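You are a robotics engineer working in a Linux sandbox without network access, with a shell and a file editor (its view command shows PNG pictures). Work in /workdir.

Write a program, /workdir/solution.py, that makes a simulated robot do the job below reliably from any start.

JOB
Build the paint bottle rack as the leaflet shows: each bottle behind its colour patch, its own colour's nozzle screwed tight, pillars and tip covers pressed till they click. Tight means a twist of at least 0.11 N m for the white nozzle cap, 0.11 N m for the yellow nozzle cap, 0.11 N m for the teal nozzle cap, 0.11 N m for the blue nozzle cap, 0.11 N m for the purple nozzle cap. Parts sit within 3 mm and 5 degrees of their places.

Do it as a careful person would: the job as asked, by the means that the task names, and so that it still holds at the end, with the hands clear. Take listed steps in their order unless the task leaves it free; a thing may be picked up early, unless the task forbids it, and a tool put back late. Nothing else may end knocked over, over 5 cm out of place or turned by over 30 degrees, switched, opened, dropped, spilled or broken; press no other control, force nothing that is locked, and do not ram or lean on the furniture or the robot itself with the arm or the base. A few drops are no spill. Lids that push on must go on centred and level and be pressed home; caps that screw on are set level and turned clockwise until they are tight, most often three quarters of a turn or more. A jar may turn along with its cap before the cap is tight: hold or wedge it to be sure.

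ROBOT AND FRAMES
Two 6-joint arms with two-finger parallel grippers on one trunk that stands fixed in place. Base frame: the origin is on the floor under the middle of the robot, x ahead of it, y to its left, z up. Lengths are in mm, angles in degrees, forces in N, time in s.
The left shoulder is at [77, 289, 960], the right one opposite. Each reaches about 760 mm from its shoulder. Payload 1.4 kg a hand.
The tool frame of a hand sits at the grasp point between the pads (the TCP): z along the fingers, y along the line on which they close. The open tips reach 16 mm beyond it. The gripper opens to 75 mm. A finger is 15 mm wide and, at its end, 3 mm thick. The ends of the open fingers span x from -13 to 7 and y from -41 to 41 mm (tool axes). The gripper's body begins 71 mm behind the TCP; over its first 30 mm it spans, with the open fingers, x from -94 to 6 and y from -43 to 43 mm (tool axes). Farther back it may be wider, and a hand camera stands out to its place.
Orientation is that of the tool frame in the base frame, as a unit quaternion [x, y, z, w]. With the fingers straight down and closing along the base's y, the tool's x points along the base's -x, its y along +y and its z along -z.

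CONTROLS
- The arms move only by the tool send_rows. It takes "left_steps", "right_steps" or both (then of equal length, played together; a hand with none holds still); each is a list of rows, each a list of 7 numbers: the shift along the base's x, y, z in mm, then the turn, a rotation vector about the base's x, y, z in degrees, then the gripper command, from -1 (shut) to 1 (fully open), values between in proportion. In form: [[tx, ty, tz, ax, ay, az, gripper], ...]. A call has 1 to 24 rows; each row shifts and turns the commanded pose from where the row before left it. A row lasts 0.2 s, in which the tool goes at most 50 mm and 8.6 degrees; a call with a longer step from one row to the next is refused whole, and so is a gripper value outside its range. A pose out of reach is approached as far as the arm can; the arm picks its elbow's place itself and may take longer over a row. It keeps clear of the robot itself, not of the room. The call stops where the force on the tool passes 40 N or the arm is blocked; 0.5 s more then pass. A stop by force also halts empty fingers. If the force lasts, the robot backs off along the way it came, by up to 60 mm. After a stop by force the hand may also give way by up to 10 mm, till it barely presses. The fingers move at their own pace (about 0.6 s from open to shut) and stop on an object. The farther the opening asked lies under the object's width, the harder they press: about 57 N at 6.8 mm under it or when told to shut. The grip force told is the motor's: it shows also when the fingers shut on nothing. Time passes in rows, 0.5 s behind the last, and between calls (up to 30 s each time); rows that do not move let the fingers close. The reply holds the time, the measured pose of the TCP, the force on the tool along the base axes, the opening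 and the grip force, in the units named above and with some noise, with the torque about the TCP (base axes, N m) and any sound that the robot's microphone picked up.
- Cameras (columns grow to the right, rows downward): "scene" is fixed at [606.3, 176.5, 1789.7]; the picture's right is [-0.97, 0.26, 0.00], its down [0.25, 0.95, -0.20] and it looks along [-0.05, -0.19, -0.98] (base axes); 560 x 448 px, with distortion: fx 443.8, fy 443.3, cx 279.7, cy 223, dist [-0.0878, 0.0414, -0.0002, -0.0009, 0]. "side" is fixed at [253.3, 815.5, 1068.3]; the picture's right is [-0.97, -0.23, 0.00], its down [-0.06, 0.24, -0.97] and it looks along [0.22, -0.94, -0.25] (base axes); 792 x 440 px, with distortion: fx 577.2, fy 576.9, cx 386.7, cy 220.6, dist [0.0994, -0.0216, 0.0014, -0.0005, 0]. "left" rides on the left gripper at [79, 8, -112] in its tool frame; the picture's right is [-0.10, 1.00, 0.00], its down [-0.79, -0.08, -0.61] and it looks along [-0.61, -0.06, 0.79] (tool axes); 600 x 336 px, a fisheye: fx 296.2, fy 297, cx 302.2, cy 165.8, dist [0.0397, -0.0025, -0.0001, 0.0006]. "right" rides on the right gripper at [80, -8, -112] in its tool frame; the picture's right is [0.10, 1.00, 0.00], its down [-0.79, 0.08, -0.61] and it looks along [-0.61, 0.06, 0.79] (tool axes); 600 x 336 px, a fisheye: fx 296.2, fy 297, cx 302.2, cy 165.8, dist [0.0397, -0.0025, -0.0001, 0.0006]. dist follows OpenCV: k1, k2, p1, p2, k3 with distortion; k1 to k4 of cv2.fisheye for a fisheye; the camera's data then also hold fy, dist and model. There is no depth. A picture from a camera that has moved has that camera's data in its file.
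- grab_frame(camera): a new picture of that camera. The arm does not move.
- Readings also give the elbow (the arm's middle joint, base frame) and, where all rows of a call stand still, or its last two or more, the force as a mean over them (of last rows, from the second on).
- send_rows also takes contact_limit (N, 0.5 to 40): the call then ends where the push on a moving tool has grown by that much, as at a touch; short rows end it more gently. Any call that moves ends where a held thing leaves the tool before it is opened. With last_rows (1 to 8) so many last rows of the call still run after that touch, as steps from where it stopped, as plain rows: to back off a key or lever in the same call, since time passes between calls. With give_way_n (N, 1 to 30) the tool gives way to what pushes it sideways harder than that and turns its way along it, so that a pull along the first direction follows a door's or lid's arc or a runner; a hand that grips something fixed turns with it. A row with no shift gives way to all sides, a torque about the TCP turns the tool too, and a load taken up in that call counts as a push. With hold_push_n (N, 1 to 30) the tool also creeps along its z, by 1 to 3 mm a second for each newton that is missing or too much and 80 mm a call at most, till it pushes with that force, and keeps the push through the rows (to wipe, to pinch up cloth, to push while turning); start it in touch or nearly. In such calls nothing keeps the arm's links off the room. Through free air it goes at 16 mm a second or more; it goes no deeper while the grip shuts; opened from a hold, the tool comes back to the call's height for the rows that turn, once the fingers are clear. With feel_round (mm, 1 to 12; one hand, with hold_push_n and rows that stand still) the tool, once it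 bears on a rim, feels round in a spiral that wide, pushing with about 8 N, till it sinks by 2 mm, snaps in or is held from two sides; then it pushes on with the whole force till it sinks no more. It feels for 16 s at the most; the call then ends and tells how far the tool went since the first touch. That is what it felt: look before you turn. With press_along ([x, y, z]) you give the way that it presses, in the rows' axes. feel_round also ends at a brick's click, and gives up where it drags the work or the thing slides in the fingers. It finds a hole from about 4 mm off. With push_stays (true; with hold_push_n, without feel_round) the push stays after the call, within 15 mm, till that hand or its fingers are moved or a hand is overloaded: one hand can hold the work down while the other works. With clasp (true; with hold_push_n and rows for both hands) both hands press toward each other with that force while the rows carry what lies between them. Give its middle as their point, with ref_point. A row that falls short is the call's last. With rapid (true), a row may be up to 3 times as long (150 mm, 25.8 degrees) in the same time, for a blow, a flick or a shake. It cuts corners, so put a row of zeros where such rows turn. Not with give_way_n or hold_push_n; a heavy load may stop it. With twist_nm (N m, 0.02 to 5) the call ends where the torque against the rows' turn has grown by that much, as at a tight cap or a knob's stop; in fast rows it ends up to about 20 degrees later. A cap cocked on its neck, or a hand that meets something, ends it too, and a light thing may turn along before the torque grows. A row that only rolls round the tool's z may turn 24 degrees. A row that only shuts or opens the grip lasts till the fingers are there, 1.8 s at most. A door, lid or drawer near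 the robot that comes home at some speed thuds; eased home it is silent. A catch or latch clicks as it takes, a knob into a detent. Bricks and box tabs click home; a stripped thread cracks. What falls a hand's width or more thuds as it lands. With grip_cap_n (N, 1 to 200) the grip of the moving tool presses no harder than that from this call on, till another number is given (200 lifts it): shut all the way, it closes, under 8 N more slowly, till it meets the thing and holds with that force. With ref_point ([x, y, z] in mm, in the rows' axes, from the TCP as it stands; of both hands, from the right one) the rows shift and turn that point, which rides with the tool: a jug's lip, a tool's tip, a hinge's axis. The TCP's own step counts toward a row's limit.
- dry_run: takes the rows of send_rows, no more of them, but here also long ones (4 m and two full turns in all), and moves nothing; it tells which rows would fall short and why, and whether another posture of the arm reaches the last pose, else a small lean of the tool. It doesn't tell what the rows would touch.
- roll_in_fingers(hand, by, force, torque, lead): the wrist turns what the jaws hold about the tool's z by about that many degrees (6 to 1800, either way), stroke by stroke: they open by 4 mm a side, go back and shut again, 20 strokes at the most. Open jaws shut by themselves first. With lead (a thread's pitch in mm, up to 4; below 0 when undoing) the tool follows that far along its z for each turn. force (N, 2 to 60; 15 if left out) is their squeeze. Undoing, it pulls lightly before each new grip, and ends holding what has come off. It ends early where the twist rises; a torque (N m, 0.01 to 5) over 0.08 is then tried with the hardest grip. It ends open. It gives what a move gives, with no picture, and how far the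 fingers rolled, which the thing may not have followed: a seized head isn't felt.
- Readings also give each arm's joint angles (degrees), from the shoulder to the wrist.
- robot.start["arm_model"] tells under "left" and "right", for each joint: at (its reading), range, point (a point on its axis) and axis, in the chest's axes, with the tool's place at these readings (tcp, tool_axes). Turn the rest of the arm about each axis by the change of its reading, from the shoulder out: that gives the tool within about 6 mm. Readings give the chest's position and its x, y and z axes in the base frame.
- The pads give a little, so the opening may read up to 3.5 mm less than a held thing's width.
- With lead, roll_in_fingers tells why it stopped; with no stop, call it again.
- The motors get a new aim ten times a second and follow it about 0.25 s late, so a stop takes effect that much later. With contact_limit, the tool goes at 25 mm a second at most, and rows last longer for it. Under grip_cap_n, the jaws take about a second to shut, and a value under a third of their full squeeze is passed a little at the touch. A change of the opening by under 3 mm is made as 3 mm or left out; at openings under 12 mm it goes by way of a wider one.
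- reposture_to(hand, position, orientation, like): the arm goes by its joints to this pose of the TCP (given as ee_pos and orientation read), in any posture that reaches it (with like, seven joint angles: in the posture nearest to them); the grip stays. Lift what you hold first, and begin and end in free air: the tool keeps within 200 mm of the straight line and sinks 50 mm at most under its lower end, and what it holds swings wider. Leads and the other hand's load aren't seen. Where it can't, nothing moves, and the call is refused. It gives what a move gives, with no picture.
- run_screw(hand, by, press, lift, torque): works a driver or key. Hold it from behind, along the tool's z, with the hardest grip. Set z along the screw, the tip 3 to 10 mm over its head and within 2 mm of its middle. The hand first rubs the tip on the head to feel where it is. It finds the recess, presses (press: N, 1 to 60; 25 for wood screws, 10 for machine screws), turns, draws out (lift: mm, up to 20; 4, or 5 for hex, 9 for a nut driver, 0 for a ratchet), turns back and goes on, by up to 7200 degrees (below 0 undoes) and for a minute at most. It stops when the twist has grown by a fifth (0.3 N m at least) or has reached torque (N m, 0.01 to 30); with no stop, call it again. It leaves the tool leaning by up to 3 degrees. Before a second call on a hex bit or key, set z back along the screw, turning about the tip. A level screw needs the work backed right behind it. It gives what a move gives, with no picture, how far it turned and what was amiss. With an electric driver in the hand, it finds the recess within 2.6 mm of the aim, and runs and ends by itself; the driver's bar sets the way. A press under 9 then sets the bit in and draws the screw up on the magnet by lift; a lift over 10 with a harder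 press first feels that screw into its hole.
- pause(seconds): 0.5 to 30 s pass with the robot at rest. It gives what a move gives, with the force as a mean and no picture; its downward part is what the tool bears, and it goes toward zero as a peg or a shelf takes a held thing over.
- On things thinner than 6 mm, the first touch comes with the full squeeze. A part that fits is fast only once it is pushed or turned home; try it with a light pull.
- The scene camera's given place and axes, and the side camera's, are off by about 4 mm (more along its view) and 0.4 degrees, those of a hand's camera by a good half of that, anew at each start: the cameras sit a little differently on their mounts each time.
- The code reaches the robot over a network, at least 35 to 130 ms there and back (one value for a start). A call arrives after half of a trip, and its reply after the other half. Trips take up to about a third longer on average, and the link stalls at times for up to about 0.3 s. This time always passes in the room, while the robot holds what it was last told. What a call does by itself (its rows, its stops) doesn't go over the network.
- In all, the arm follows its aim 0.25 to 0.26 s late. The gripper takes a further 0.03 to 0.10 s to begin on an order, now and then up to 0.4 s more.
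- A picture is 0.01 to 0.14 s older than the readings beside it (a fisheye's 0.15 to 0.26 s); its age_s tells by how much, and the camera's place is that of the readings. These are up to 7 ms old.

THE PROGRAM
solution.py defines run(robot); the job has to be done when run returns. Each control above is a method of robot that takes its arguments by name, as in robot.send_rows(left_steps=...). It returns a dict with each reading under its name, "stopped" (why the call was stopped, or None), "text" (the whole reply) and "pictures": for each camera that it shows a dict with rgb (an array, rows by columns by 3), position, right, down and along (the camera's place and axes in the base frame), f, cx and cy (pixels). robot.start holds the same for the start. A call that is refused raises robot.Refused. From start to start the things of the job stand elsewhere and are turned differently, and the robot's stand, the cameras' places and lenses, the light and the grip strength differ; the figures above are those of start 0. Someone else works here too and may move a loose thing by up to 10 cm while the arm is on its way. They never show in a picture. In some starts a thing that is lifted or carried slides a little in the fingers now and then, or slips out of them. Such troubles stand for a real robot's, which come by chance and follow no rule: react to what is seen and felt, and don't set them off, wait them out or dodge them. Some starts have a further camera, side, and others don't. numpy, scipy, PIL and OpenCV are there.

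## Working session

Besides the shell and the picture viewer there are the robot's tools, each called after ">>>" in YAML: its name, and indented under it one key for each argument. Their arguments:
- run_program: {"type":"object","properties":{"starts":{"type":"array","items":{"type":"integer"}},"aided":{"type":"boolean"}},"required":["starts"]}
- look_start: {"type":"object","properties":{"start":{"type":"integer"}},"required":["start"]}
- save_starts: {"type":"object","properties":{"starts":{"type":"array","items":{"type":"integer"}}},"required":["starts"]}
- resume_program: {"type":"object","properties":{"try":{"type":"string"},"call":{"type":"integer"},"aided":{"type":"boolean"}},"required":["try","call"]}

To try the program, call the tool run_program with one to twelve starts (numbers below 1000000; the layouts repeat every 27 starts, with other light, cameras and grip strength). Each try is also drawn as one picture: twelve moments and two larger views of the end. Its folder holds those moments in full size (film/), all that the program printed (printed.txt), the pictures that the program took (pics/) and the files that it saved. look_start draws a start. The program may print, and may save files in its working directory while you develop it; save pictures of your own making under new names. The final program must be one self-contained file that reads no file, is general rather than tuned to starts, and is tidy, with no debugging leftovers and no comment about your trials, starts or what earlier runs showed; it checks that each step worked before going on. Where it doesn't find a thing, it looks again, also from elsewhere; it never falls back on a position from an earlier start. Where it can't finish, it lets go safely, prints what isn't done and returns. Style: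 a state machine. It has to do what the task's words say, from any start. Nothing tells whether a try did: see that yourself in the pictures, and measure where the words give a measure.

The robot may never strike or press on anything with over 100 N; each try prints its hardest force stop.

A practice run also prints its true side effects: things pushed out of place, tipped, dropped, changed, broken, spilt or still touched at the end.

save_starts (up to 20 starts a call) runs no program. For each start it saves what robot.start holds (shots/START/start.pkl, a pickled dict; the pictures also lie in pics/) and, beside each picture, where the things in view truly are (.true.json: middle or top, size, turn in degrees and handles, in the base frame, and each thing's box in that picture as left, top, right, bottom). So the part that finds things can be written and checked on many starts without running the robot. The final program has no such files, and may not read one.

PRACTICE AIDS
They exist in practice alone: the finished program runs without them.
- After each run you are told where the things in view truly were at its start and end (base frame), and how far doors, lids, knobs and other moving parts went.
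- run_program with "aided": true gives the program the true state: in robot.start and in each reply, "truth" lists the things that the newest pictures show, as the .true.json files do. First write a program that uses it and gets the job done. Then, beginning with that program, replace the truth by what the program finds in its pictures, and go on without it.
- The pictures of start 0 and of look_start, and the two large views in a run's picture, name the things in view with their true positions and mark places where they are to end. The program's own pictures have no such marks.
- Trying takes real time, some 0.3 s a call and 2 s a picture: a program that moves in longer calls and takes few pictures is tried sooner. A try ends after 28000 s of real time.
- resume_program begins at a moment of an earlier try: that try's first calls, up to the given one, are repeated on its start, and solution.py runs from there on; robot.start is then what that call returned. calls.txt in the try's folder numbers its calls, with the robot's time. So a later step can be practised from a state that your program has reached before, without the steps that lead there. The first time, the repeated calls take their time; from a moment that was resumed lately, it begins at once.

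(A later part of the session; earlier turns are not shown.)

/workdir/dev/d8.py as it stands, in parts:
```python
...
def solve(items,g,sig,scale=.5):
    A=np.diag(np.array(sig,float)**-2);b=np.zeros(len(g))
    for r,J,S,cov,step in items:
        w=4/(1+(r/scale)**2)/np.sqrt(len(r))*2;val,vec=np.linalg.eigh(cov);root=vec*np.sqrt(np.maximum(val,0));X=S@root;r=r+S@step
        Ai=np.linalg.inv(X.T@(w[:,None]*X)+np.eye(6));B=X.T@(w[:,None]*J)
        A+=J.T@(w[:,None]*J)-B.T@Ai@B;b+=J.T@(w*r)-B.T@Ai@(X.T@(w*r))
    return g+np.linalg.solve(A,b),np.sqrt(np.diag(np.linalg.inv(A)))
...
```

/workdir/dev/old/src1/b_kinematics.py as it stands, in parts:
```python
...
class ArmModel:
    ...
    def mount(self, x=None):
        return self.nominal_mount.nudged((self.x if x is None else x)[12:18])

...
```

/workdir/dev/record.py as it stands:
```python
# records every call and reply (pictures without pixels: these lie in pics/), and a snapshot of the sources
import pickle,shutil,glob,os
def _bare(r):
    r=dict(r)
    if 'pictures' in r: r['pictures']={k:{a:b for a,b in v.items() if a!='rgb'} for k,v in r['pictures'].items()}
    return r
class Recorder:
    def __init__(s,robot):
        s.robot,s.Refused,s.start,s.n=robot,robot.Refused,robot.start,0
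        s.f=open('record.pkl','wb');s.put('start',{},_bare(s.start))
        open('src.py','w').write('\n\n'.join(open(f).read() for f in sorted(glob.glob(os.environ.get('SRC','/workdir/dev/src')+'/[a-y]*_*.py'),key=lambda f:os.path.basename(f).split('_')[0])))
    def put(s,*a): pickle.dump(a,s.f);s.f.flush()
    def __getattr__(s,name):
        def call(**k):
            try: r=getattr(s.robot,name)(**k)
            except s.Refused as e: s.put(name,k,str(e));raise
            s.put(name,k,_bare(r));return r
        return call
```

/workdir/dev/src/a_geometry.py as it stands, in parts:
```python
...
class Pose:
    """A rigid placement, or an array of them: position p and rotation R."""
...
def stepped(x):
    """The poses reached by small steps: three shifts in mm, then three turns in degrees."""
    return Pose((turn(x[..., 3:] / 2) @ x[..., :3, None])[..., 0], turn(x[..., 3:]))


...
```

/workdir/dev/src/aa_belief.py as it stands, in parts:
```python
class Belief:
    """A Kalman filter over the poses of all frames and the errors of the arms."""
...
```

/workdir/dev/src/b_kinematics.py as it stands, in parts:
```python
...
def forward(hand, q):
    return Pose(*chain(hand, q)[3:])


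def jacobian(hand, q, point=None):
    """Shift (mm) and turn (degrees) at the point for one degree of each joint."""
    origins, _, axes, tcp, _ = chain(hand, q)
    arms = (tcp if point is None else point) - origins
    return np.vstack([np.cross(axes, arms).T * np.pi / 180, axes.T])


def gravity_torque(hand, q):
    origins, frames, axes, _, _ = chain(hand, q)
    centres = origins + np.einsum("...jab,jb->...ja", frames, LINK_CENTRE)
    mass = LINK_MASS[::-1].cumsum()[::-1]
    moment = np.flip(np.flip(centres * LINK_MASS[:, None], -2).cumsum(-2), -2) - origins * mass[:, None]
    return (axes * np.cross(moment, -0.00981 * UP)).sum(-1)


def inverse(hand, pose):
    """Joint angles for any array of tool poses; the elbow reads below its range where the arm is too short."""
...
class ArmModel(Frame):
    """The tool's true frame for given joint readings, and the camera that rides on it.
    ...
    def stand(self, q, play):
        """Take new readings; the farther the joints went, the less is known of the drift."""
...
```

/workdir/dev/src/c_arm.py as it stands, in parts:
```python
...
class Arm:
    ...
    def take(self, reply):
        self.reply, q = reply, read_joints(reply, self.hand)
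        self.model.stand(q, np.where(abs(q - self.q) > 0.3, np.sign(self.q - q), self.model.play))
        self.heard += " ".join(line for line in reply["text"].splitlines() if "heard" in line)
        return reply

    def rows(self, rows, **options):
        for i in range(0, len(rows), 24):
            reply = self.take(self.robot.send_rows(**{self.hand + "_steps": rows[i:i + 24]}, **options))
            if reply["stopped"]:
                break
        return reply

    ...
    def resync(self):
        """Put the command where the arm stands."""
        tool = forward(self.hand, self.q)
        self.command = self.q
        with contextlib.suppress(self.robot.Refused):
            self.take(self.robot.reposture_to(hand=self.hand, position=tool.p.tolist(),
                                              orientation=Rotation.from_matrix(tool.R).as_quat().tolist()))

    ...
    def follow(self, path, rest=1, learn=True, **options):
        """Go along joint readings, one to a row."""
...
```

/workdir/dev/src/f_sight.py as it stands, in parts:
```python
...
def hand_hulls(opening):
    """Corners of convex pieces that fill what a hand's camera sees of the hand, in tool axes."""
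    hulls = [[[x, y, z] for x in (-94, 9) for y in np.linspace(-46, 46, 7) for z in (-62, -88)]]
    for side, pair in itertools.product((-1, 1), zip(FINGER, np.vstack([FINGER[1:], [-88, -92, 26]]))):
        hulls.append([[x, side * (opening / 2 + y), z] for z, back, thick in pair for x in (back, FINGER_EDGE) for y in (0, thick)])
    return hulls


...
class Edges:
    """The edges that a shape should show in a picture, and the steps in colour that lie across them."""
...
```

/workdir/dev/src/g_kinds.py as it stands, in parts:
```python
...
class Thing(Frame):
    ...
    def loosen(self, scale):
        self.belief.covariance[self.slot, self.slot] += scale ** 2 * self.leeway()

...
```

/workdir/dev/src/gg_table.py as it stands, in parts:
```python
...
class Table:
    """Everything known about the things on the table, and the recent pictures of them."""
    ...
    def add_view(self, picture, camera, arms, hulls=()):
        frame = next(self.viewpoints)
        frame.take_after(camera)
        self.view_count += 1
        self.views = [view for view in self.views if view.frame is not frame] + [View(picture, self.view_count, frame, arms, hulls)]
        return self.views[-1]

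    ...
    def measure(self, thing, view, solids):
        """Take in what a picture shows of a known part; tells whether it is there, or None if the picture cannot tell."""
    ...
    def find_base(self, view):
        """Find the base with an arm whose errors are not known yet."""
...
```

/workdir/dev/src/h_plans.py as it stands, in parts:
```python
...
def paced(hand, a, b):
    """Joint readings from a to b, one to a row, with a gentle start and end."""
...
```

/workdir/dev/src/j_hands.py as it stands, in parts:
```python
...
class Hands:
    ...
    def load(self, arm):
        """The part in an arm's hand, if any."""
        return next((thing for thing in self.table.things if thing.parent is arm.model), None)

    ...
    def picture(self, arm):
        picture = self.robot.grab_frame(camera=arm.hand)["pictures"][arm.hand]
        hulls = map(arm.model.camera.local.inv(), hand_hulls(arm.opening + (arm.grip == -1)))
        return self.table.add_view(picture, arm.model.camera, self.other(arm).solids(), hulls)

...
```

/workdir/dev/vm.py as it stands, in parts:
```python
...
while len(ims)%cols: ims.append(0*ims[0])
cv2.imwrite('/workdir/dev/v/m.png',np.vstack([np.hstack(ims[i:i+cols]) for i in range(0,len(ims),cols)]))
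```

```bash
cd /workdir; cat > dev/g1.py <<'E'
import sys;sys.path.insert(0,"/workdir/dev");from lib import *
def records(d):
    f=open(d+'/record.pkl','rb');out=[]
    while True:
        try: out.append(pickle.load(f))
        except EOFError: return out
if __name__=='__main__':
  for d in sorted(glob.glob('runs/029*')):
    S=pickle.load(open(d+'/steps.pkl','rb'))
    for hand in SIDE:
      for k in (0,1):
        s=[x for x in S if x['hand']==hand and x['k']==k]
        q=np.array([x['q'] for x in s]);b=np.array([x['before'] for x in s]);c=np.array([x['command'] for x in s]);w=np.array([x['way'] for x in s]);q1=np.array([x['q1'] for x in s])
        print(d[-1],hand,k,q.mean(0).round(),'tau',gravity_torque(hand,q.mean(0)).round(1),'count',np.median([x['count'] for x in s]))
        for sg in (1,-1):
            mv=(sg*(q-b)>.1)
            print('   lead',sg,' '.join('%5.2f±%.2f(%d)'%(np.mean((c-q)[mv[:,j],j]),np.std((c-q)[mv[:,j],j]),mv[:,j].sum()) for j in range(6)))
        print('   idle move',np.array([np.sqrt(np.mean((q-b)[w[:,j]==0,j]**2)) for j in range(6)]),'creep',np.sqrt(((q-q1)**2).mean(0)))
E
OMP_NUM_THREADS=1 python dev/g1.py 2>&1 | grep -v Warn
```

```text
1 left 0 [ 24.  21. 107.  38.  99.  25.] tau [ 0.   8.1  5.   0.4 -0.1 -0. ] count 296.0
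   lead 1  0.12±0.25(11)  0.82±0.16(8)  0.62±0.26(10)  0.40±0.13(11)  0.44±0.27(16)  0.36±0.24(9)
   lead -1 -0.38±0.16(11) -1.38±0.16(7) -0.52±0.29(11) -0.90±0.19(8) -0.42±0.27(12) -0.54±0.13(11)
   idle move [0.11 0.04 0.05 0.04 0.08 0.06] creep [0.04 0.05 0.05 0.15 0.13 0.11]
1 left 1 [ 40.  21. 112.  24. 103.  26.] tau [ 0.   8.1  5.1  0.7 -0.1 -0. ] count 290.5
   lead 1  0.14±0.20(13)  0.71±0.39(7)  0.74±0.10(8)  0.49±0.29(7)  0.57±0.09(11)  0.42±0.20(9)
   lead -1 -0.33±0.19(10) -1.25±0.15(7) -0.65±0.18(6) -0.87±0.18(8) -0.47±0.16(9) -0.48±0.27(13)
   idle move [0.08 0.05 0.03 0.05 0.06 0.07] creep [0.03 0.03 0.04 0.12 0.1  0.14]
1 right 0 [ 40.  38.  82.  52. 100.  37.] tau [ 0.  10.3  5.1  0.2 -0.1  0. ] count 310.0
   lead 1  0.15±0.19(9)  1.25±0.21(9)  0.35±0.42(12)  0.47±0.26(12)  0.51±0.21(15)  0.43±0.17(10)
   lead -1 -0.16±0.14(12) -1.15±0.18(6) -0.98±0.41(11) -0.33±0.25(14) -0.54±0.11(7) -0.48±0.12(8)
   idle move [0.08 0.05 0.06 0.08 0.06 0.05] creep [0.03 0.11 0.07 0.14 0.1  0.11]
1 right 1 [ 52.  43.  74.  43. 104.  33.] tau [ 0.  11.2  5.5  0.6 -0.2 -0. ] count 304.5
   lead 1  0.17±0.15(10)  1.19±0.13(10)  0.31±0.37(13)  0.42±0.36(8)  0.58±0.08(12)  0.53±0.13(12)
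   lead -1 -0.23±0.14(11) -1.56±0.19(6) -0.99±0.47(10) -0.35±0.28(11) -0.46±0.21(12) -0.42±0.15(8)
   idle move [0.06 0.06 0.08 0.08 0.06 0.06] creep [0.04 0.04 0.08 0.11 0.09 0.09]
2 left 0 [22. 56. 45. 70. 96. 22.] tau [ 0.  12.3  5.3  0.3 -0.1  0. ] count 303.5
   lead 1  0.20±0.18(9)  1.20±0.51(11) -0.72±0.56(14)  0.53±0.68(13)  0.52±0.26(16)  0.46±0.09(9)
   lead -1 -0.26±0.15(12) -0.50±0.76(15) -0.96±0.77(13)  0.04±0.50(14) -0.39±0.23(13) -0.38±0.12(13)
   idle move [0.08 0.16 0.6  0.28 0.08 0.04] creep [0.05 0.07 0.14 0.12 0.12 0.11]
2 left 1 [32. 60. 45. 53. 97. 17.] tau [ 0.  13.   5.7  0.6 -0.1 -0. ] count 304.0
   lead 1  0.17±0.22(14) -0.36±0.98(12)  0.41±0.54(13)  0.13±0.63(13)  0.64±0.26(13)  0.32±0.22(10)
   lead -1 -0.23±0.13(10) -1.18±0.71(13) -0.03±0.77(14) -0.26±0.33(9) -0.36±0.27(13) -0.36±0.20(12)
   idle move [0.08 0.17 0.35 0.15 0.08 0.07] creep [0.06 0.04 0.13 0.1  0.08 0.14]
2 right 0 [26. 59. 29. 81. 96. 24.] tau [ 0.  12.4  5.2  0.3 -0.1 -0. ] count 314.0
   lead 1  0.11±0.18(10)  0.53±1.40(8) -0.79±1.15(19) -0.50±1.34(17)  0.58±0.25(15)  0.46±0.07(8)
   lead -1 -0.13±0.11(10) -1.10±0.84(7)  2.78±2.05(9)  0.19±0.43(14) -0.37±0.27(11) -0.53±0.25(10)
   idle move [0.08 0.32 2.34 0.95 0.09 0.06] creep [0.06 0.14 0.39 0.31 0.12 0.1 ]
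2 right 1 [36. 62. 38. 55. 96. 17.] tau [ 0.  13.2  5.8  0.7 -0.1  0. ] count 301.5
   lead 1 -0.01±0.12(9)  1.34±0.29(5) -0.73±0.72(17)  0.18±0.62(12)  0.62±0.13(14)  0.42±0.23(12)
   lead -1 -0.16±0.19(16) -1.20±1.18(7)  0.19±1.07(10)  0.02±0.47(15) -0.44±0.27(13) -0.48±0.25(7)
   idle move [0.11 0.06 0.66 0.44 0.08 0.07] creep [0.06 0.12 0.11 0.12 0.09 0.06]
3 left 0 [25. 41. 77. 54. 95. 28.] tau [ 0.  10.7  5.2  0.3 -0.1  0. ] count 301.0
   lead 1  0.29±0.19(8)  0.53±0.72(10)  0.54±0.48(11)  0.26±0.32(14)  0.58±0.28(16)  0.74±0.16(8)
   lead -1 -0.15±0.11(12) -1.28±0.57(10) -0.36±0.47(13) -0.65±0.48(14) -0.48±0.17(10) -0.61±0.09(12)
   idle move [0.06 0.07 0.12 0.12 0.08 0.04] creep [0.02 0.08 0.08 0.16 0.12 0.11]
3 left 1 [37. 38. 84. 39. 97. 25.] tau [ 0.  10.6  5.4  0.5 -0.1  0. ] count 310.5
   lead 1  0.33±0.13(10)  1.09±0.47(9)  0.60±0.37(9)  0.55±0.42(10)  0.67±0.26(15)  0.76±0.12(9)
   lead -1 -0.10±0.19(8) -1.15±0.44(9) -0.54±0.50(12) -0.90±0.37(9) -0.19±0.29(12) -0.49±0.23(13)
   idle move [0.07 0.06 0.09 0.07 0.11 0.05] creep [0.04 0.06 0.09 0.16 0.09 0.1 ]
3 right 0 [31. 39. 80. 50. 98. 30.] tau [ 0.  10.5  5.2  0.3 -0.1  0. ] count 288.5
   lead 1  0.07±0.12(9)  0.92±0.47(8)  0.54±0.33(11)  0.48±0.45(11)  0.62±0.12(15)  0.50±0.19(10)
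   lead -1 -0.26±0.09(14) -1.43±0.28(8) -0.57±0.62(7) -0.64±0.22(13) -0.29±0.33(12) -0.56±0.30(10)
   idle move [0.07 0.06 0.05 0.05 0.09 0.05] creep [0.04 0.03 0.06 0.11 0.09 0.09]
3 right 1 [ 44.  41.  77.  37. 100.  27.] tau [ 0.  11.2  5.6  0.7 -0.1  0. ] count 316.5
   lead 1  0.06±0.16(10)  0.96±0.37(10)  0.70±0.22(10)  0.40±0.42(8)  0.57±0.23(15)  0.38±0.26(13)
   lead -1 -0.36±0.11(9) -1.68±0.33(5) -0.35±0.57(8) -0.73±0.38(12) -0.50±0.22(11) -0.68±0.13(8)
   idle move [0.07 0.05 0.05 0.08 0.07 0.06] creep [0.03 0.08 0.07 0.15 0.09 0.1 ]
```

```bash
cd /workdir; cat > /tmp/a.py <<'E'
import sys;sys.path.insert(0,"/workdir/dev");from g1 import *
S=pickle.load(open('runs/029_start2/steps.pkl','rb'))
for hand,k,n in (('right',0,22),('left',0,22)):
  for x in [x for x in S if x['hand']==hand and x['k']==k][:n]:
    print(x['i'],x['way'][1:4].astype(int),'cmd',x['command'][1:4],'q1',x['q1'][1:4],'q',x['q'][1:4],'c-q',(x['command']-x['q'])[1:4],'xyz',forward(hand,x['command']).p-forward(hand,x['q']).p)
E
OMP_NUM_THREADS=1 python /tmp/a.py | sed 's/  */ /g'
```

```text
0 [0 0 0] cmd [58.77 34.31 71.78] q1 [59.02 31.18 73.16] q [59. 31.22 73.14] c-q [-0.22 3.08 -1.36] xyz [ -3.4 -2.78 -12.16]
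1 [-1 0 0] cmd [57.19 31.08 73.19] q1 [58.88 27.18 74.69] q [58.89 27.18 75.27] c-q [-1.7 3.9 -2.08] xyz [-0.52 -3.27 -2.68]
2 [0 0 1] cmd [58.72 27.03 76.3 ] q1 [59.48 22.47 77.96] q [60.12 21.8 79.18] c-q [-1.4 5.23 -2.88] xyz [ -2.85 2.04 -10.88]
3 [-1 1 -1] cmd [58.03 23.13 77.79] q1 [60.1 18.11 80.01] q [60.08 18.3 80.02] c-q [-2.05 4.83 -2.22] xyz [-0.32 -3.94 -3.61]
4 [-1 1 0] cmd [58.5 21.5 80.07] q1 [59.25 22.33 80. ] q [59.3 20.9 80.49] c-q [-0.8 0.6 -0.43] xyz [ 1.41 -2.65 4.33]
5 [0 1 0] cmd [59.12 22.21 80.54] q1 [59.23 20.49 81.36] q [59.28 20.38 81.48] c-q [-0.17 1.83 -0.94] xyz [-0.47 -0.64 -6.56]
6 [-1 1 -1] cmd [57.9 21.75 80.53] q1 [59.2 20.39 81.49] q [59.2 20.39 81.48] c-q [-1.3 1.35 -0.96] xyz [ 2.73 -3.55 5.62]
7 [0 0 1] cmd [59.02 21.5 82.74] q1 [59.1 23.19 81.57] q [59.1 23.19 81.57] c-q [-0.08 -1.69 1.16] xyz [ 0.96 -3.83 7.78]
8 [0 0 0] cmd [58.92 23.04 81.62] q1 [59.15 22.32 82. ] q [59.09 23.1 81.91] c-q [-0.17 -0.06 -0.28] xyz [ 2.12 -1.27 1.87]
9 [-1 1 -1] cmd [57.56 24.11 80.83] q1 [59.05 24.08 81.11] q [59.04 24.49 80.86] c-q [-1.48 -0.37 -0.03] xyz [ 0.52 1.72 14.38]
10 [1 1 1] cmd [60.14 25.39 83.46] q1 [58.95 24.99 82.63] q [58.98 24.98 82.99] c-q [1.16 0.41 0.47] xyz [ -2.67 -3.57 -11.56]
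11 [ 0 0 -1] cmd [58.8 24.83 81.97] q1 [59.31 23.09 83.27] q [59.31 23.09 83.28] c-q [-0.51 1.74 -1.31] xyz [ 1.17 -0.16 -3.05]
12 [-1 1 -1] cmd [57.98 23.79 82.5 ] q1 [59.59 20.28 84.17] q [59.62 18.79 84.97] c-q [-1.64 4.99 -2.47] xyz [-1.45 -0.64 -7.47]
13 [0 1 1] cmd [59.44 21.5 85.9 ] q1 [59.57 22.17 85.17] q [59.57 22.17 85.17] c-q [-0.13 -0.67 0.73] xyz [-0.48 -2.05 3.8 ]
14 [1 1 1] cmd [60.64 23.13 87.22] q1 [59.63 24.5 85.77] q [59.63 24.51 85.79] c-q [ 1. -1.38 1.44] xyz [-2.75 -0.71 -2.43]
15 [-1 1 -1] cmd [58.04 26.99 84.76] q1 [59.61 27.31 84.7 ] q [59.61 27.29 84.68] c-q [-1.57 -0.3 0.08] xyz [ 3. -2.62 14.01]
16 [0 1 0] cmd [59.43 28.04 84.73] q1 [59.51 28.38 84.45] q [59.54 28.32 84.5 ] c-q [-0.11 -0.28 0.23] xyz [-0.33 0.52 2.07]
17 [0 0 0] cmd [59.36 28.17 84.55] q1 [59.52 28.72 84.31] q [59.53 28.7 84.28] c-q [-0.17 -0.53 0.27] xyz [0.57 0.17 3.55]
18 [-1 1 -1] cmd [57.67 29.5 83.29] q1 [59.23 29.83 83.52] q [59.23 29.83 83.53] c-q [-1.55 -0.33 -0.23] xyz [ 4.36 -1.62 13.87]
19 [ 1 1 -1] cmd [61.16 30.8 81.97] q1 [59.46 30.86 82.18] q [59.48 30.92 82.04] c-q [ 1.67 -0.11 -0.08] xyz [ 0.78 -3.9 -13.13]
20 [0 0 1] cmd [59.31 30.77 83.36] q1 [59.4 30.92 82.92] q [59.4 30.92 82.92] c-q [-0.1 -0.15 0.44] xyz [-0.66 -1.59 1.46]
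21 [-1 1 -1] cmd [56.26 32.65 82.11] q1 [58.92 31.05 82.94] q [58.9 31.04 82.95] c-q [-2.65 1.61 -0.84] xyz [ 2.23 -4.3 14.6 ]
0 [0 0 0] cmd [55.51 42.73 70.67] q1 [55.05 43.92 70.1 ] q [55.04 44.02 70.11] c-q [ 0.47 -1.28 0.56] xyz [ 1.8 -0.86 1.77]
1 [0 1 0] cmd [55.12 44.78 70.13] q1 [54.85 46.01 69.66] q [54.85 46.01 69.66] c-q [ 0.27 -1.23 0.47] xyz [ 1.99 -2.01 3.23]
2 [-1 -1 1] cmd [53.47 45.11 70.29] q1 [54.76 46.09 69.61] q [54.74 46.08 69.61] c-q [-1.27 -0.97 0.68] xyz [ 0.94 -4.49 14.74]
3 [ 1 -1 1] cmd [56.26 43.3 71.99] q1 [55.2 44.61 71.22] q [55.22 44.58 71.24] c-q [ 1.03 -1.28 0.75] xyz [ 2.37 4.31 -2.84]
4 [0 0 0] cmd [55.31 44.51 71.26] q1 [55.15 44.66 71.18] q [55.2 44.54 71.36] c-q [ 0.11 -0.03 -0.1 ] xyz [-0.22 -1.48 -0.66]
5 [0 0 0] cmd [55.28 44.47 71.38] q1 [55.09 44.62 71.25] q [55.09 44.62 71.25] c-q [ 0.19 -0.15 0.13] xyz [-0.44 -0.56 -0.89]
6 [ 1 -1 -1] cmd [57.5 42.77 70.59] q1 [56.7 42.6 71.71] q [56.88 42.39 71.71] c-q [ 0.62 0.38 -1.12] xyz [ 1.97 -1.78 -6.78]
7 [ 0 0 -1] cmd [56.97 42.32 70.93] q1 [56.74 42.6 71.57] q [56.77 42.53 71.6 ] c-q [ 0.2 -0.21 -0.68] xyz [ 3.86 0.4 -0.7 ]
8 [0 0 0] cmd [56.85 42.46 71.62] q1 [56.62 42.8 71.48] q [56.62 42.8 71.48] c-q [ 0.23 -0.34 0.14] xyz [ 0.35 -0.22 -0.4 ]
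9 [-1 1 -1] cmd [53.85 43.91 70.67] q1 [55.23 43.88 70.63] q [55.22 44.01 70.61] c-q [-1.36 -0.11 0.07] xyz [ 3.28 3.01 11.73]
10 [ 1 -1 0] cmd [56.9 42.16 70.63] q1 [55.79 42.9 71.02] q [55.76 42.9 70.93] c-q [ 1.14 -0.74 -0.3 ] xyz [ 3.38 1.03 -6.13]
11 [ 1 -1 -1] cmd [58.77 41.99 69.15] q1 [58.33 42.1 70.28] q [58.35 41.99 70.26] c-q [ 0.43 -0. -1.11] xyz [ 1.91 -5.7 -3.51]
12 [-1 1 1] cmd [55.48 44.09 71.92] q1 [57.11 44.11 70.79] q [57.1 44.1 71.1] c-q [-1.62 -0.01 0.82] xyz [-0.3 2.21 13.32]
13 [ 1 -1 1] cmd [58.67 41.68 71.69] q1 [57.57 43.05 71.46] q [57.56 43.05 71.47] c-q [ 1.11 -1.38 0.22] xyz [ 2.01 -2.48 -3.18]
14 [-1 1 0] cmd [56.07 45.33 71.49] q1 [57.04 45.2 70.98] q [56.89 45.7 70.8 ] c-q [-0.82 -0.37 0.69] xyz [-0.51 -0.64 8.33]
15 [-1 -1 -1] cmd [55.5 43.09 69.82] q1 [56.75 45.2 69.97] q [56.73 45.18 69.97] c-q [-1.22 -2.09 -0.15] xyz [ 9.97 -3.8 19.32]
16 [ 1 -1 -1] cmd [58.5 43.86 68.39] q1 [56.62 45.51 68.15] q [56.67 45.49 67.72] c-q [ 1.84 -1.64 0.67] xyz [ 0.85 0.02 -8.03]
17 [0 0 0] cmd [56.75 45.42 67.74] q1 [56.51 46.23 67.63] q [56.51 46.24 67.63] c-q [ 0.24 -0.81 0.11] xyz [ 2.32 -1.02 1.58]
18 [-1 -1 1] cmd [53.95 45.32 69.29] q1 [54.87 46.31 68.11] q [54.8 46.31 68.29] c-q [-0.84 -0.98 1. ] xyz [ 2.38 4. 11.29]
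19 [-1 -1 0] cmd [53.54 44.68 68.31] q1 [54.91 46.11 68.3 ] q [54.89 46.1 68.3 ] c-q [-1.35 -1.41 0.01] xyz [ 7.19 -1.11 17.62]
20 [-1 0 0] cmd [52. 46.03 68.32] q1 [53.23 46.5 68.08] q [53.08 46.5 68.1 ] c-q [-1.09 -0.47 0.23] xyz [ 1.93 -0.7 11.12]
21 [ 1 -1 1] cmd [54.74 45.42 70.55] q1 [53.17 46.69 68.8 ] q [53.22 46.69 68.98] c-q [ 1.52 -1.27 1.57] xyz [-1.99 4.63 -6.84]
```

```bash
cd /workdir; cat > dev/g2.py <<'E'
import sys;sys.path.insert(0,"/workdir/dev");from g1 import *
def series(d):
    R=records(d);S=pickle.load(open(d+'/steps.pkl','rb'));P=[r for n,k,r in R if n=='pause'];assert len(P)==len(S)
    for x,r in zip(S,P):
        h=x['hand'];J=jacobian(h,x['q']);x['reply']=r
        F=np.array(r.get(h+'_mean force',r[h+'_wrist_force']));M=np.array(r[h+'_moment'])
        x['tau']=-(np.degrees(J[:3].T@F)/1000+J[3:].T@M)
    return S
if __name__=='__main__':
  S=series('runs/029_start1');print(S[0]['reply']['text'])
  for d in (1,3,2):
    S=series('runs/029_start%d'%d)
    for hand in SIDE:
        s=[x for x in S if x['hand']==hand and x['k']==0]
        tau=np.array([x['tau'] for x in s]);e=np.array([x['command']-x['q'] for x in s]);mv=np.array([x['q']-x['before'] for x in s])
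        print(d,hand,'slope',np.array([np.polyfit(e[:,j],tau[:,j],1)[0] for j in range(6)]),'resid deg',(tau/STIFFNESS-e).std(0))
        for sg in (1,-1): print('   tau/K moving',sg,' '.join('%5.2f±%.2f'%(np.mean((tau/STIFFNESS)[sg*mv[:,j]>.1,j]),np.std((tau/STIFFNESS)[sg*mv[:,j]>.1,j])) for j in range(6)))
E
OMP_NUM_THREADS=1 python dev/g2.py 2>&1 | grep -v Warn
```

```text
time_s: 41.2
left_ee_pos: [400.3, 159.8, 870.0]
left_orientation: [-0.028, 0.987, 0.012, 0.161]
left_wrist_force: [-2.2, 1.1, -0.9]
left_mean force: [-1.8, 1.01, -0.23]
left_moment: [-0.02, 0.01, -0.02]
left_grip_width: 75.0
left_finger_force: 0.1
left_joint angles: [23.5, 19.0, 0.0, 107.4, 37.4, 99.0, 25.5]
left_elbow: [157.2, 258.1, 1210.0]
right_ee_pos: [247.0, -410.5, 1024.8]
right_orientation: [0.204, 0.971, -0.039, 0.121]
right_wrist_force: [2.3, -1.0, 1.7]
right_mean force: [2.33, -0.66, 1.92]
right_moment: [0.03, -0.09, 0.06]
right_grip_width: 75.0
right_finger_force: 0.1
right_joint angles: [-29.3, -14.9, 0.0, 106.5, 73.8, 90.2, -5.6]
right_elbow: [18.0, -276.9, 1215.0]
chest position: [0.2, -0.1, 959.9]
chest axes: [[1.0, 0.0, 0.0], [0.0, 1.0, 0.0], [0.0, 0.0, 1.0]]
1 left slope [ 0.7  -0.06  2.07  0.17  0.04  0.15] resid deg [0.16 0.93 0.46 4.92 0.71 0.46]
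   tau/K moving 1  0.15±0.12 -0.29±0.23  0.96±0.49  0.63±5.58  0.18±0.67  0.33±0.49
   tau/K moving -1 -0.17±0.07 -0.12±0.40 -0.86±0.51 -1.83±5.48  0.04±0.61 -0.47±0.41
1 right slope [0.66 0.21 1.52 0.48 0.07 0.05] resid deg [0.13 0.92 0.58 5.29 0.52 0.72]
   tau/K moving 1  0.08±0.13  0.21±0.52  0.66±0.55 -0.07±4.47  0.41±0.47  0.20±0.91
   tau/K moving -1 -0.10±0.10 -0.19±0.64 -1.06±0.56 -3.03±5.55 -0.12±0.49 -0.25±0.66
3 left slope [ 0.7  -0.27  1.93  0.06  0.09  0.13] resid deg [0.13 1.22 0.89 7.39 0.51 0.69]
   tau/K moving 1  0.10±0.13 -0.53±0.44  1.13±0.93 -0.96±7.08  0.41±0.46  0.44±0.61
   tau/K moving -1 -0.11±0.07  0.34±0.44 -1.15±0.67  1.76±8.59 -0.25±0.58 -0.64±0.73
3 right slope [ 0.71  0.06  1.47 -0.55  0.1   0.05] resid deg [0.12 1.01 0.61 5.58 0.43 0.59]
   tau/K moving 1  0.09±0.09  0.33±0.41  0.82±0.63 -0.70±4.00  0.51±0.43 -0.09±0.55
   tau/K moving -1 -0.11±0.11 -0.10±0.56 -0.61±0.77  1.90±6.38 -0.04±0.44 -0.39±0.51
2 left slope [ 0.77 -0.14 -0.03  0.83  0.1   0.17] resid deg [0.14 1.37 1.46 9.31 0.49 0.72]
   tau/K moving 1  0.15±0.11 -0.83±0.78  0.70±0.89 -7.76±9.75  0.40±0.52  0.65±0.84
   tau/K moving -1 -0.18±0.10  0.11±0.65 -1.50±0.85  2.09±8.49 -0.10±0.49 -0.36±0.60
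2 right slope [ 0.81  0.06 -0.13  0.37  0.12  0.08] resid deg [0.12 1.19 2.34 6.86 0.43 0.62]
   tau/K moving 1  0.12±0.11 -0.01±0.60  0.26±0.87 -1.14±5.38  0.35±0.50  0.16±0.43
   tau/K moving -1 -0.09±0.10 -0.11±0.36 -0.46±0.63  0.87±8.64 -0.38±0.42 -0.23±0.64
```

```bash
cd /workdir; cat > solution.py <<'E'
exec(open('/workdir/dev/trace.py').read())
exec(open('/workdir/dev/record.py').read())
def run(robot):
    sys.stdout=open('log.txt','w',1);np.set_printoptions(precision=2)
    robot=Recorder(robot);arm=Arm(robot,Belief(),'left')
    arm.follow(paced('left',arm.q,np.array([0,45,38,60,90,0.])),rest=6)
    def go(*rows):
        arm.rows([list(map(float,r))+[1.] for r in rows]);return arm.q[:4]
    Z=[0]*6
    print('A',np.array([go(Z)[2] for i in range(8)]))
    print('B in',np.array([go([-.4,0,0,0,0,0])[2] for i in range(14)]))
    print('B out',np.array([go([.4,0,0,0,0,0])[2] for i in range(14)]))
    for name,d in (('none',Z),('z',[0,0,15,0,0,0]),('y',[0,15,0,0,0,0]),('pitch',[0,0,0,0,3,0]),('x',[-15,0,0,0,0,0])):
        d=np.array(d,float);out=[]
        for i in range(8):
            out.append(go(d,Z,-d,[2,0,0,0,0,0],Z,Z,[-1,0,0,0,0,0],[-1,0,0,0,0,0],Z,Z))
        print(name,np.array(out).T[[0,2]].tolist() and np.array(out).T[[0,2]])
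    for name,d in (('z calls',[0,0,15,0,0,0]),('pitch calls',[0,0,0,0,3,0])):
        d=np.array(d,float);out=[]
        for i in range(6):
            go(d);go(-d);out.append(go([2,0,0,0,0,0],Z,Z,[-1,0,0,0,0,0],[-1,0,0,0,0,0],Z,Z))
        print(name,np.array(out).T[2])
    arm.resync();arm.follow(paced('left',arm.q,np.array([0,10,112,45,90,-18.])),rest=6)
    arm.follow(paced('left',arm.q,np.array([35,50,33,70,90,28.])),rest=0);print(arm.q)
    for i in range(5): arm.take(robot.pause(seconds=.5));print(arm.q)
E

```

```text
(no output)
```

>>> run_program:
  starts: [1]

```text
start 1: the program ran to its end; ended at 199 s after 121 calls; force stops 0; side effects: none; picture: runs/030_start1/film.png
truly, at the start (base frame, mm): rack deck middle [279.0, -17.0, 738.0], turned -91.0 degrees; white square bottle middle [269.0, 293.0, 774.0], turned -124.0 degrees; yellow square bottle middle [360.0, 334.0, 774.0], turned -119.0 degrees; teal square bottle middle [287.0, 365.0, 774.0], turned -70.0 degrees; blue square bottle middle [568.0, 347.0, 774.0], turned -67.0 degrees; purple square bottle middle [449.0, 396.0, 774.0], turned -153.0 degrees; rack pillar middle [367.0, 177.0, 729.0], turned -175.0 degrees; rack pillar middle [366.0, 118.0, 729.0], turned 33.0 degrees; rack pillar middle [373.0, -25.0, 729.0], turned 20.0 degrees; rack pillar middle [384.0, -114.0, 729.0], turned 105.0 degrees; white nozzle cap middle [549.0, -288.0, 735.0], turned -132.0 degrees; white tip cover middle [547.0, -206.0, 727.0], turned -74.0 degrees; yellow nozzle cap middle [491.0, -161.0, 735.0], turned -90.0 degrees; yellow tip cover middle [587.0, -169.0, 729.0], turned -89.0 degrees; teal nozzle cap middle [717.0, -187.0, 735.0], turned 9.0 degrees; teal tip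 cover middle [344.0, -117.0, 729.0], turned -76.0 degrees
truly, at the end (base frame, mm): rack deck middle [279.0, -17.0, 738.0], turned -91.0 degrees; white square bottle middle [269.0, 293.0, 774.0], turned -124.0 degrees; yellow square bottle middle [360.0, 334.0, 774.0], turned -119.0 degrees; teal square bottle middle [287.0, 365.0, 774.0], turned -70.0 degrees; blue square bottle middle [568.0, 347.0, 774.0], turned -67.0 degrees; purple square bottle middle [449.0, 396.0, 774.0], turned -153.0 degrees; rack pillar middle [367.0, 177.0, 729.0], turned -175.0 degrees; rack pillar middle [366.0, 118.0, 729.0], turned 33.0 degrees; rack pillar middle [373.0, -25.0, 729.0], turned 20.0 degrees; rack pillar middle [384.0, -114.0, 729.0], turned 105.0 degrees; white nozzle cap middle [549.0, -288.0, 735.0], turned -132.0 degrees; white tip cover middle [547.0, -206.0, 727.0], turned -74.0 degrees; yellow nozzle cap middle [491.0, -161.0, 735.0], turned -90.0 degrees; yellow tip cover middle [587.0, -169.0, 729.0], turned -89.0 degrees; teal nozzle cap middle [717.0, -187.0, 735.0], turned 9.0 degrees; teal tip cover middle [344.0, -117.0, 729.0], turned -76.0 degrees
```

```bash
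cd /workdir; cat runs/030*/log.txt
```

```text
A [36.73 36.73 36.74 36.73 36.73 36.73 36.7  36.7 ]
B in [36.62 37.01 36.92 37.68 37.69 38.62 38.72 38.72 39.68 39.7  39.7  39.76 40.17 40.79]
B out [40.8  40.8  40.89 40.89 40.89 40.92 40.6  40.39 40.01 39.64 39.64 39.63 38.6  38.62]
none [[-0.2  -0.16 -0.12 -0.18 -0.2  -0.2  -0.21 -0.19]
 [36.17 37.53 36.7  35.63 35.68 36.   36.29 36.64]]
z [[-0.2  -0.22 -0.22 -0.2  -0.17 -0.11 -0.16 -0.13]
 [36.89 36.8  37.1  36.09 36.17 36.77 37.26 36.76]]
y [[-0.57 -0.68 -0.55 -0.46 -0.49 -0.39 -0.57 -0.55]
 [36.31 35.92 35.22 36.91 37.29 36.12 36.62 37.1 ]]
pitch [[-0.53 -0.47 -0.49 -0.44 -0.44 -0.43 -0.39 -0.39]
 [37.7  36.27 35.03 37.35 36.79 39.6  39.29 39.79]]
x [[-0.34 -0.38 -0.36 -0.36 -0.29 -0.36 -0.32 -0.33]
 [39.44 39.37 39.99 40.18 39.5  40.19 40.22 39.31]]
z calls [39.23 39.81 39.53 39.58 40.63 40.27]
pitch calls [39.98 41.42 39.82 41.21 39.86 40.29]
[35.1  48.8  34.99 68.49 90.24 27.49]
[35.09 48.95 34.8  68.86 90.22 27.99]
[35.09 48.95 34.78 68.84 90.22 27.99]
[35.09 49.   34.69 68.9  90.22 28.02]
[35.09 49.   34.69 68.9  90.22 28.02]
[35.09 49.01 34.68 68.87 90.22 28.02]
```

```bash
cd /workdir; cat > /tmp/a.py <<'E'
import sys;sys.path.insert(0,"/workdir/dev");from lib import *
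fs=sorted([f for f in glob.glob('runs/028_start0/pics/*.json') if not os.path.basename(f).startswith('000') and 'true' not in f],key=lambda f:int(os.path.basename(f).split('_')[0]))
B=Belief();T=Table(B);A={h:ArmModel(B,h) for h in SIDE};ims=[]
for n in list(range(1,17))+list(range(18,22))+[170,172]+list(range(174,225)):
    j=json.load(open(fs[n-1]));hand=fs[n-1].split('_')[-1][:-5];j['rgb']=cv2.imread(fs[n-1][:-4]+'png')[...,::-1]
    if n>173 and hand!='left': continue
    m=A[hand];cam=Pose(j['position'],Rotation.from_matrix(np.transpose([j['right'],j['down'],j['along']])).as_matrix());tool=cam@m.mount.inv()
    m.stand(inverse(hand,tool),np.zeros(6))
    v=T.add_view(j,m.camera,[],map(m.camera.local.inv(),hand_hulls(75)))
    if n==1: T.find_base(v)
    if n==170: T.base.loosen(4)
    if n<174: T.base.loosen(.2);T.measure(T.base,v,[]);continue
    if n in (175,176,177,178) or n>186:
        im=picture(v,shapes=[(T.base.shape,T.base.pose)],sc=1);cv2.putText(im,'%d %s'%(n,m.q.round().astype(int)),(4,20),0,.7,(0,0,255),2)
        if len(Edges(v,T.base.shape,T.base.pose,[],1).at)>150 and len(ims)<9: ims.append(cv2.resize(im,None,fx=.72,fy=.72,interpolation=cv2.INTER_AREA))
while len(ims)%3: ims.append(0*ims[0])
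cv2.imwrite('dev/v/m.png',np.vstack([np.hstack(ims[i:i+3]) for i in range(0,len(ims),3)]))
E
OMP_NUM_THREADS=1 python /tmp/a.py | tail -8
cat > dev/g3.py <<'E'
import sys;sys.path.insert(0,"/workdir/dev");from g1 import *
V={j:{} for j in range(6)}
for d in sorted(glob.glob('runs/029*')):
    S=pickle.load(open(d+'/steps.pkl','rb'))
    for hand,k in itertools.product(SIDE,(0,1)):
        s=[x for x in S if x['hand']==hand and x['k']==k]
        if s[0]['q'][2]<60: continue
        for j in range(6):
            for sg in (1,-1):
                e=[(x['i'],x['command'][j]-x['q'][j]) for x in s if sg*(x['q'][j]-x['before'][j])>.25 and x['way'][j]==sg]
                for (a,u),(b,w) in itertools.combinations(e,2): V[j].setdefault(int(np.searchsorted([1.5,3.5,7.5,15.5],b-a)),[]).append(u-w)
for j in V: print(j,' '.join('%.2f(%d)'%(np.sqrt(np.mean(np.square(V[j][l]))),len(V[j][l])) for l in sorted(V[j])))
E
python dev/g3.py
```

```text
0 0.17(14) 0.20(33) 0.17(59) 0.18(89) 0.16(98)
1 0.21(12) 0.30(27) 0.38(43) 0.33(66) 0.33(39)
2 0.46(19) 0.44(52) 0.50(84) 0.50(167) 0.49(127)
3 0.30(24) 0.31(62) 0.35(95) 0.37(173) 0.37(168)
4 0.20(34) 0.16(55) 0.18(119) 0.21(194) 0.20(218)
5 0.17(25) 0.17(57) 0.22(96) 0.20(150) 0.21(165)
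```

View /workdir/dev/v/m.png

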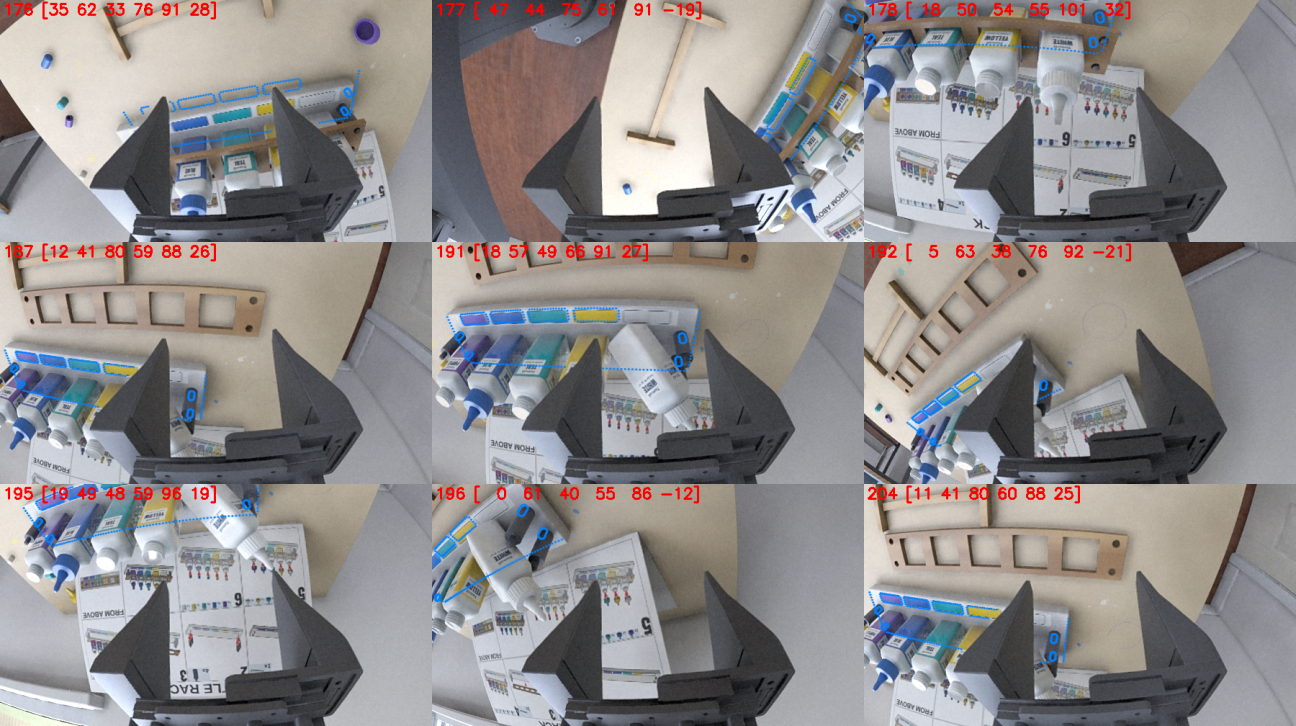

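```bash
cd /workdir; cat > dev/g3.py <<'E'
import sys;sys.path.insert(0,"/workdir/dev");from g1 import *
rows={j:[] for j in range(6)};groups=[]
for d in sorted(glob.glob('runs/029*')):
    S=pickle.load(open(d+'/steps.pkl','rb'))
    for hand,k in itertools.product(SIDE,(0,1)):
        s=[x for x in S if x['hand']==hand and x['k']==k];groups.append(s)
        if s[0]['q'][2]<60: continue
        for j in range(6):
            R=[]
            for p,x in zip(s,s[1:]):
                sg=x['way'][j];dq=x['q'][j]-x['before'][j]
                if sg and abs(x['need'][j])>.7: R.append([x['command'][j]-x['q'][j],sg,x['need'][j],x['command'][j]-p['command'][j],p['command'][j]-p['q'][j]])
            R=np.array(R)
            if len(R)>3: rows[j].append(R)
for j in range(6):
    n=len(rows[j]);X=np.vstack([np.c_[np.tile(np.eye(n)[g],(len(R),1)),R[:,1:4]] for g,R in enumerate(rows[j])]);y=np.concatenate([R[:,0] for R in rows[j]])
    for cols in ([0],[0,1],[0,1,2]):
        A=X[:,list(range(n))+[n+c for c in cols]];b=np.linalg.lstsq(A,y,rcond=None)[0]
        print(j,len(y),b[n:],'sd %.2f'%np.sqrt(((y-A@b)**2).sum()/(len(y)-A.shape[1])),end=' | ')
    print()
# play: regress the visual residuals
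def fit(feature,name):
    tot=0;Hs=[];out=[]
    for s in groups:
        hand=s[0]['hand'];F=feature(s);nf=F.shape[1];A=np.zeros((6+6*nf,)*2);b=np.zeros(6+6*nf);c=0;items=[]
        base0=Pose(**s[0]['cam'])@Pose(**s[0]['local'])
        m=ArmModel(Belief(),hand)
        for x,f in zip(s,F):
            cam=Pose(**x['cam']);tool=Pose(**x['tool']);seen=cam@Pose(**x['local'])
            I=x['information'];step=np.linalg.solve(I+1e-6*np.eye(6),x['pull']);seen=seen@stepped(step)
            items.append((x,f,cam,tool,seen,I))
        yield items
pickle.dump(groups,open('dev/groups.pkl','wb'))
E
OMP_NUM_THREADS=1 python dev/g3.py
```

```text
0 68 [0.26] sd 0.13 | 0 68 [ 0.42 -0.13] sd 0.12 | 0 68 [ 0.39 -0.21  0.08] sd 0.12 | 
1 62 [1.27] sd 0.27 | 1 62 [ 1.56 -0.21] sd 0.26 | 1 62 [ 1.52 -0.3   0.06] sd 0.25 | 
2 62 [0.68] sd 0.38 | 2 62 [ 0.76 -0.06] sd 0.38 | 2 62 [ 0.88  0.01 -0.1 ] sd 0.38 | 
3 70 [0.7] sd 0.32 | 3 70 [0.46 0.19] sd 0.31 | 3 70 [0.44 0.15 0.03] sd 0.31 | 
4 74 [0.58] sd 0.15 | 4 74 [0.57 0.  ] sd 0.16 | 4 74 [ 0.59  0.03 -0.03] sd 0.16 | 
5 62 [0.57] sd 0.18 | 5 62 [ 0.68 -0.1 ] sd 0.18 | 5 62 [ 0.66 -0.13  0.04] sd 0.18 | 
```

```bash
cd /workdir; grep -n -B6 -A6 feel_round runs/012_start0/solution.py | cut -c1-220; cut -c1-240 runs/012_start0/printed.txt | tail -25
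```

```text
28-        a.move(at(o+[0,0,10]),step=2,learn=False);rel('  down')
29-        a.move(at(o+[0,0,4]),step=2,learn=False);rel('  down')
30-        if off==[0,0]: snap(a)
31-        a.move(at(o+[0,0,25]));rel('  up')
32-    o=stud+[2,2,0]
33-    spiral_in(a,at(o+[0,0,15]),o);rel('over')
34:    a.rows(a.still(5),hold_push_n=10,feel_round=5,press_along=[0,0,-1]);rel('feel');print(a.reply['text']);snap(a)
35-    a.relax();rel('relax')
36-    for F in (4,8,12,16,20,24,28):
37-        q0=a.q.copy()
38-        push(a,[0,0,-F],a.pose(H.p),rest=2);rel('F %d'%F)
39-        if a.reply['stopped'] or any('click' in l for l in extra(a.reply)): break
40-    snap(a);a.relax();rel('relax')
left_elbow: [271.0, 245.0, 1134.1]
right_ee_pos: [244.6, -481.9, 996.5]
right_orientation: [0.006, 1.0, 0.0, -0.003]
right_wrist_force: [0.3, -0.4, 0.4]
right_mean force: [-0.04, -0.06, -0.01]
right_moment: [0.02, -0.01, 0.0]
right_grip_width: 74.9
right_finger_force: 0.0
right_joint angles: [-38.4, 4.7, 0.0, 96.1, 79.5, 90.2, -37.8]
right_elbow: [93.1, -326.1, 1223.0]
left joints allow a turn about the tool's z of: [130.0, -110.0]
the left tool went since the first touch: [11.1, -0.4, -12.2]
chest position: [0.1, 0.1, 960.1]
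chest axes: [[1.0, 0.0, 0.0001], [0.0, 1.0, 0.0], [-0.0001, 0.0, 1.0]]
stopped in row 5 (left hand): it sank and bears again, or is held from two sides; the commanded pose is now the measured one
relax foot [20.4 -2.  -0.6] true [19.6 -4.5 -1. ] p [623.5 180.  773.8]  dq [ 0.  -0.1  0.   0.   0.   0. ] F [0.1 1.1 0.9] [0.03, 0.07, 0.0] w 16.8 56.6 ([626.0, 178.0, 769.0], -84.0, 3, [742.0, 797.0]) 78.8  []
F 4 foot [19.1 -2.7 -2.7] true [19.6 -4.5 -1. ] p [622.2 179.3 771.7]  dq [ 0.1 -1.4 -1.  -3.9  0.3  0.1] F [-1.8  0.6  3. ] [0.01, -0.09, 0.0] w 16.8 57.1 ([626.0, 178.0, 769.0], -84.0, 3, [742.0, 797.0]) 80.0  []
F 8 foot [17.8 -3.9 -5. ] true [19.6 -4.5 -1. ] p [621.2 178.2 769.4]  dq [ 0.1 -3.  -2.1 -7.8  0.4  0.2] F [-0.3  0.1  6.5] [-0.01, -0.06, 0.02] w 16.8 57.2 ([626.0, 178.0, 769.0], -84.0, 3, [742.0, 797.0]) 81.2  []
F 12 foot [15.6 -3.6 -8.3] true [19.6 -4.5 -1. ] p [619.3 178.5 766.2]  dq [ -0.   -4.6  -3.1 -11.4   0.7   0.3] F [ 0.7 -0.3 10.4] [0.04, 0.04, 0.02] w 16.8 56.8 ([626.0, 178.0, 769.0], -84.0, 3, [742.0, 797.0]) 82.4  []
F 16 foot [ 14.8  -3.9 -10.5] true [19.6 -4.5 -1. ] p [618.6 178.2 763.9]  dq [  0.   -6.1  -4.2 -15.4   1.    0.2] F [ 1.9 -0.4 14. ] [0.05, 0.02, 0.06] w 16.8 56.9 ([626.0, 178.0, 769.0], -84.0, 3, [742.0, 797.0]) 83.5  []
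F 20 foot [ 12.1  -4.1 -13.7] true [19.6 -4.5 -1. ] p [616.2 178.  760.8]  dq [  0.   -7.7  -4.9 -19.    1.2   0.3] F [ 1.4 -0.2 18.8] [0.09, 0.08, -0.04] w 16.8 56.8 ([626.0, 178.0, 769.0], -84.0, 3, [742.0, 797.0]) 84.7  []
F 24 foot [18.7 -3.1  0.3] true [18.6 -3.5 -1. ] p [621.7 179.  774.7]  dq [-0.  -0.2 -0.1 -0.   0.1 -0.1] F [-1.   0.7  0.9] [-0.03, 0.03, 0.02] w 16.8 56.7 ([625.0, 179.0, 769.0], -84.0, 3, [742.0, 797.0]) 87.2  []
F 28 foot [15.7 -2.4  0.3] true [14.6 -3.5 -1. ] p [618.8 179.7 774.6]  dq [-0.   0.3 -0.9 -0.3  0.1  0. ] F [ 4.4 -1.5 -0.2] [0.05, 0.13, -0.01] w 16.8 56.3 ([621.0, 179.0, 769.0], -84.0, 3, [742.0, 797.0]) 90.6  []
relax foot [15.7 -2.5  0.5] true [14.6 -3.5 -1. ] p [618.8 179.6 774.8]  dq [ 0.  -0.   0.  -0.1  0.1  0. ] F [-0.5  0.5 -0.1] [0.03, 0.01, 0.02] w 16.8 56.7 ([621.0, 179.0, 769.0], -84.0, 3, [742.0, 797.0]) 91.5  []
away p [600.3 177.1 826.8]  dq [ 0.   1.4 -0.8 -0.9 -0.4 -0.7] F [ 5.1 -0.7 -2.4] [-0.01, -0.11, -0.06] w 32.0 0.1 ([623.0, 178.0, 769.0], -84.0, 0, [742.0, 796.0]) 93.8  []
```

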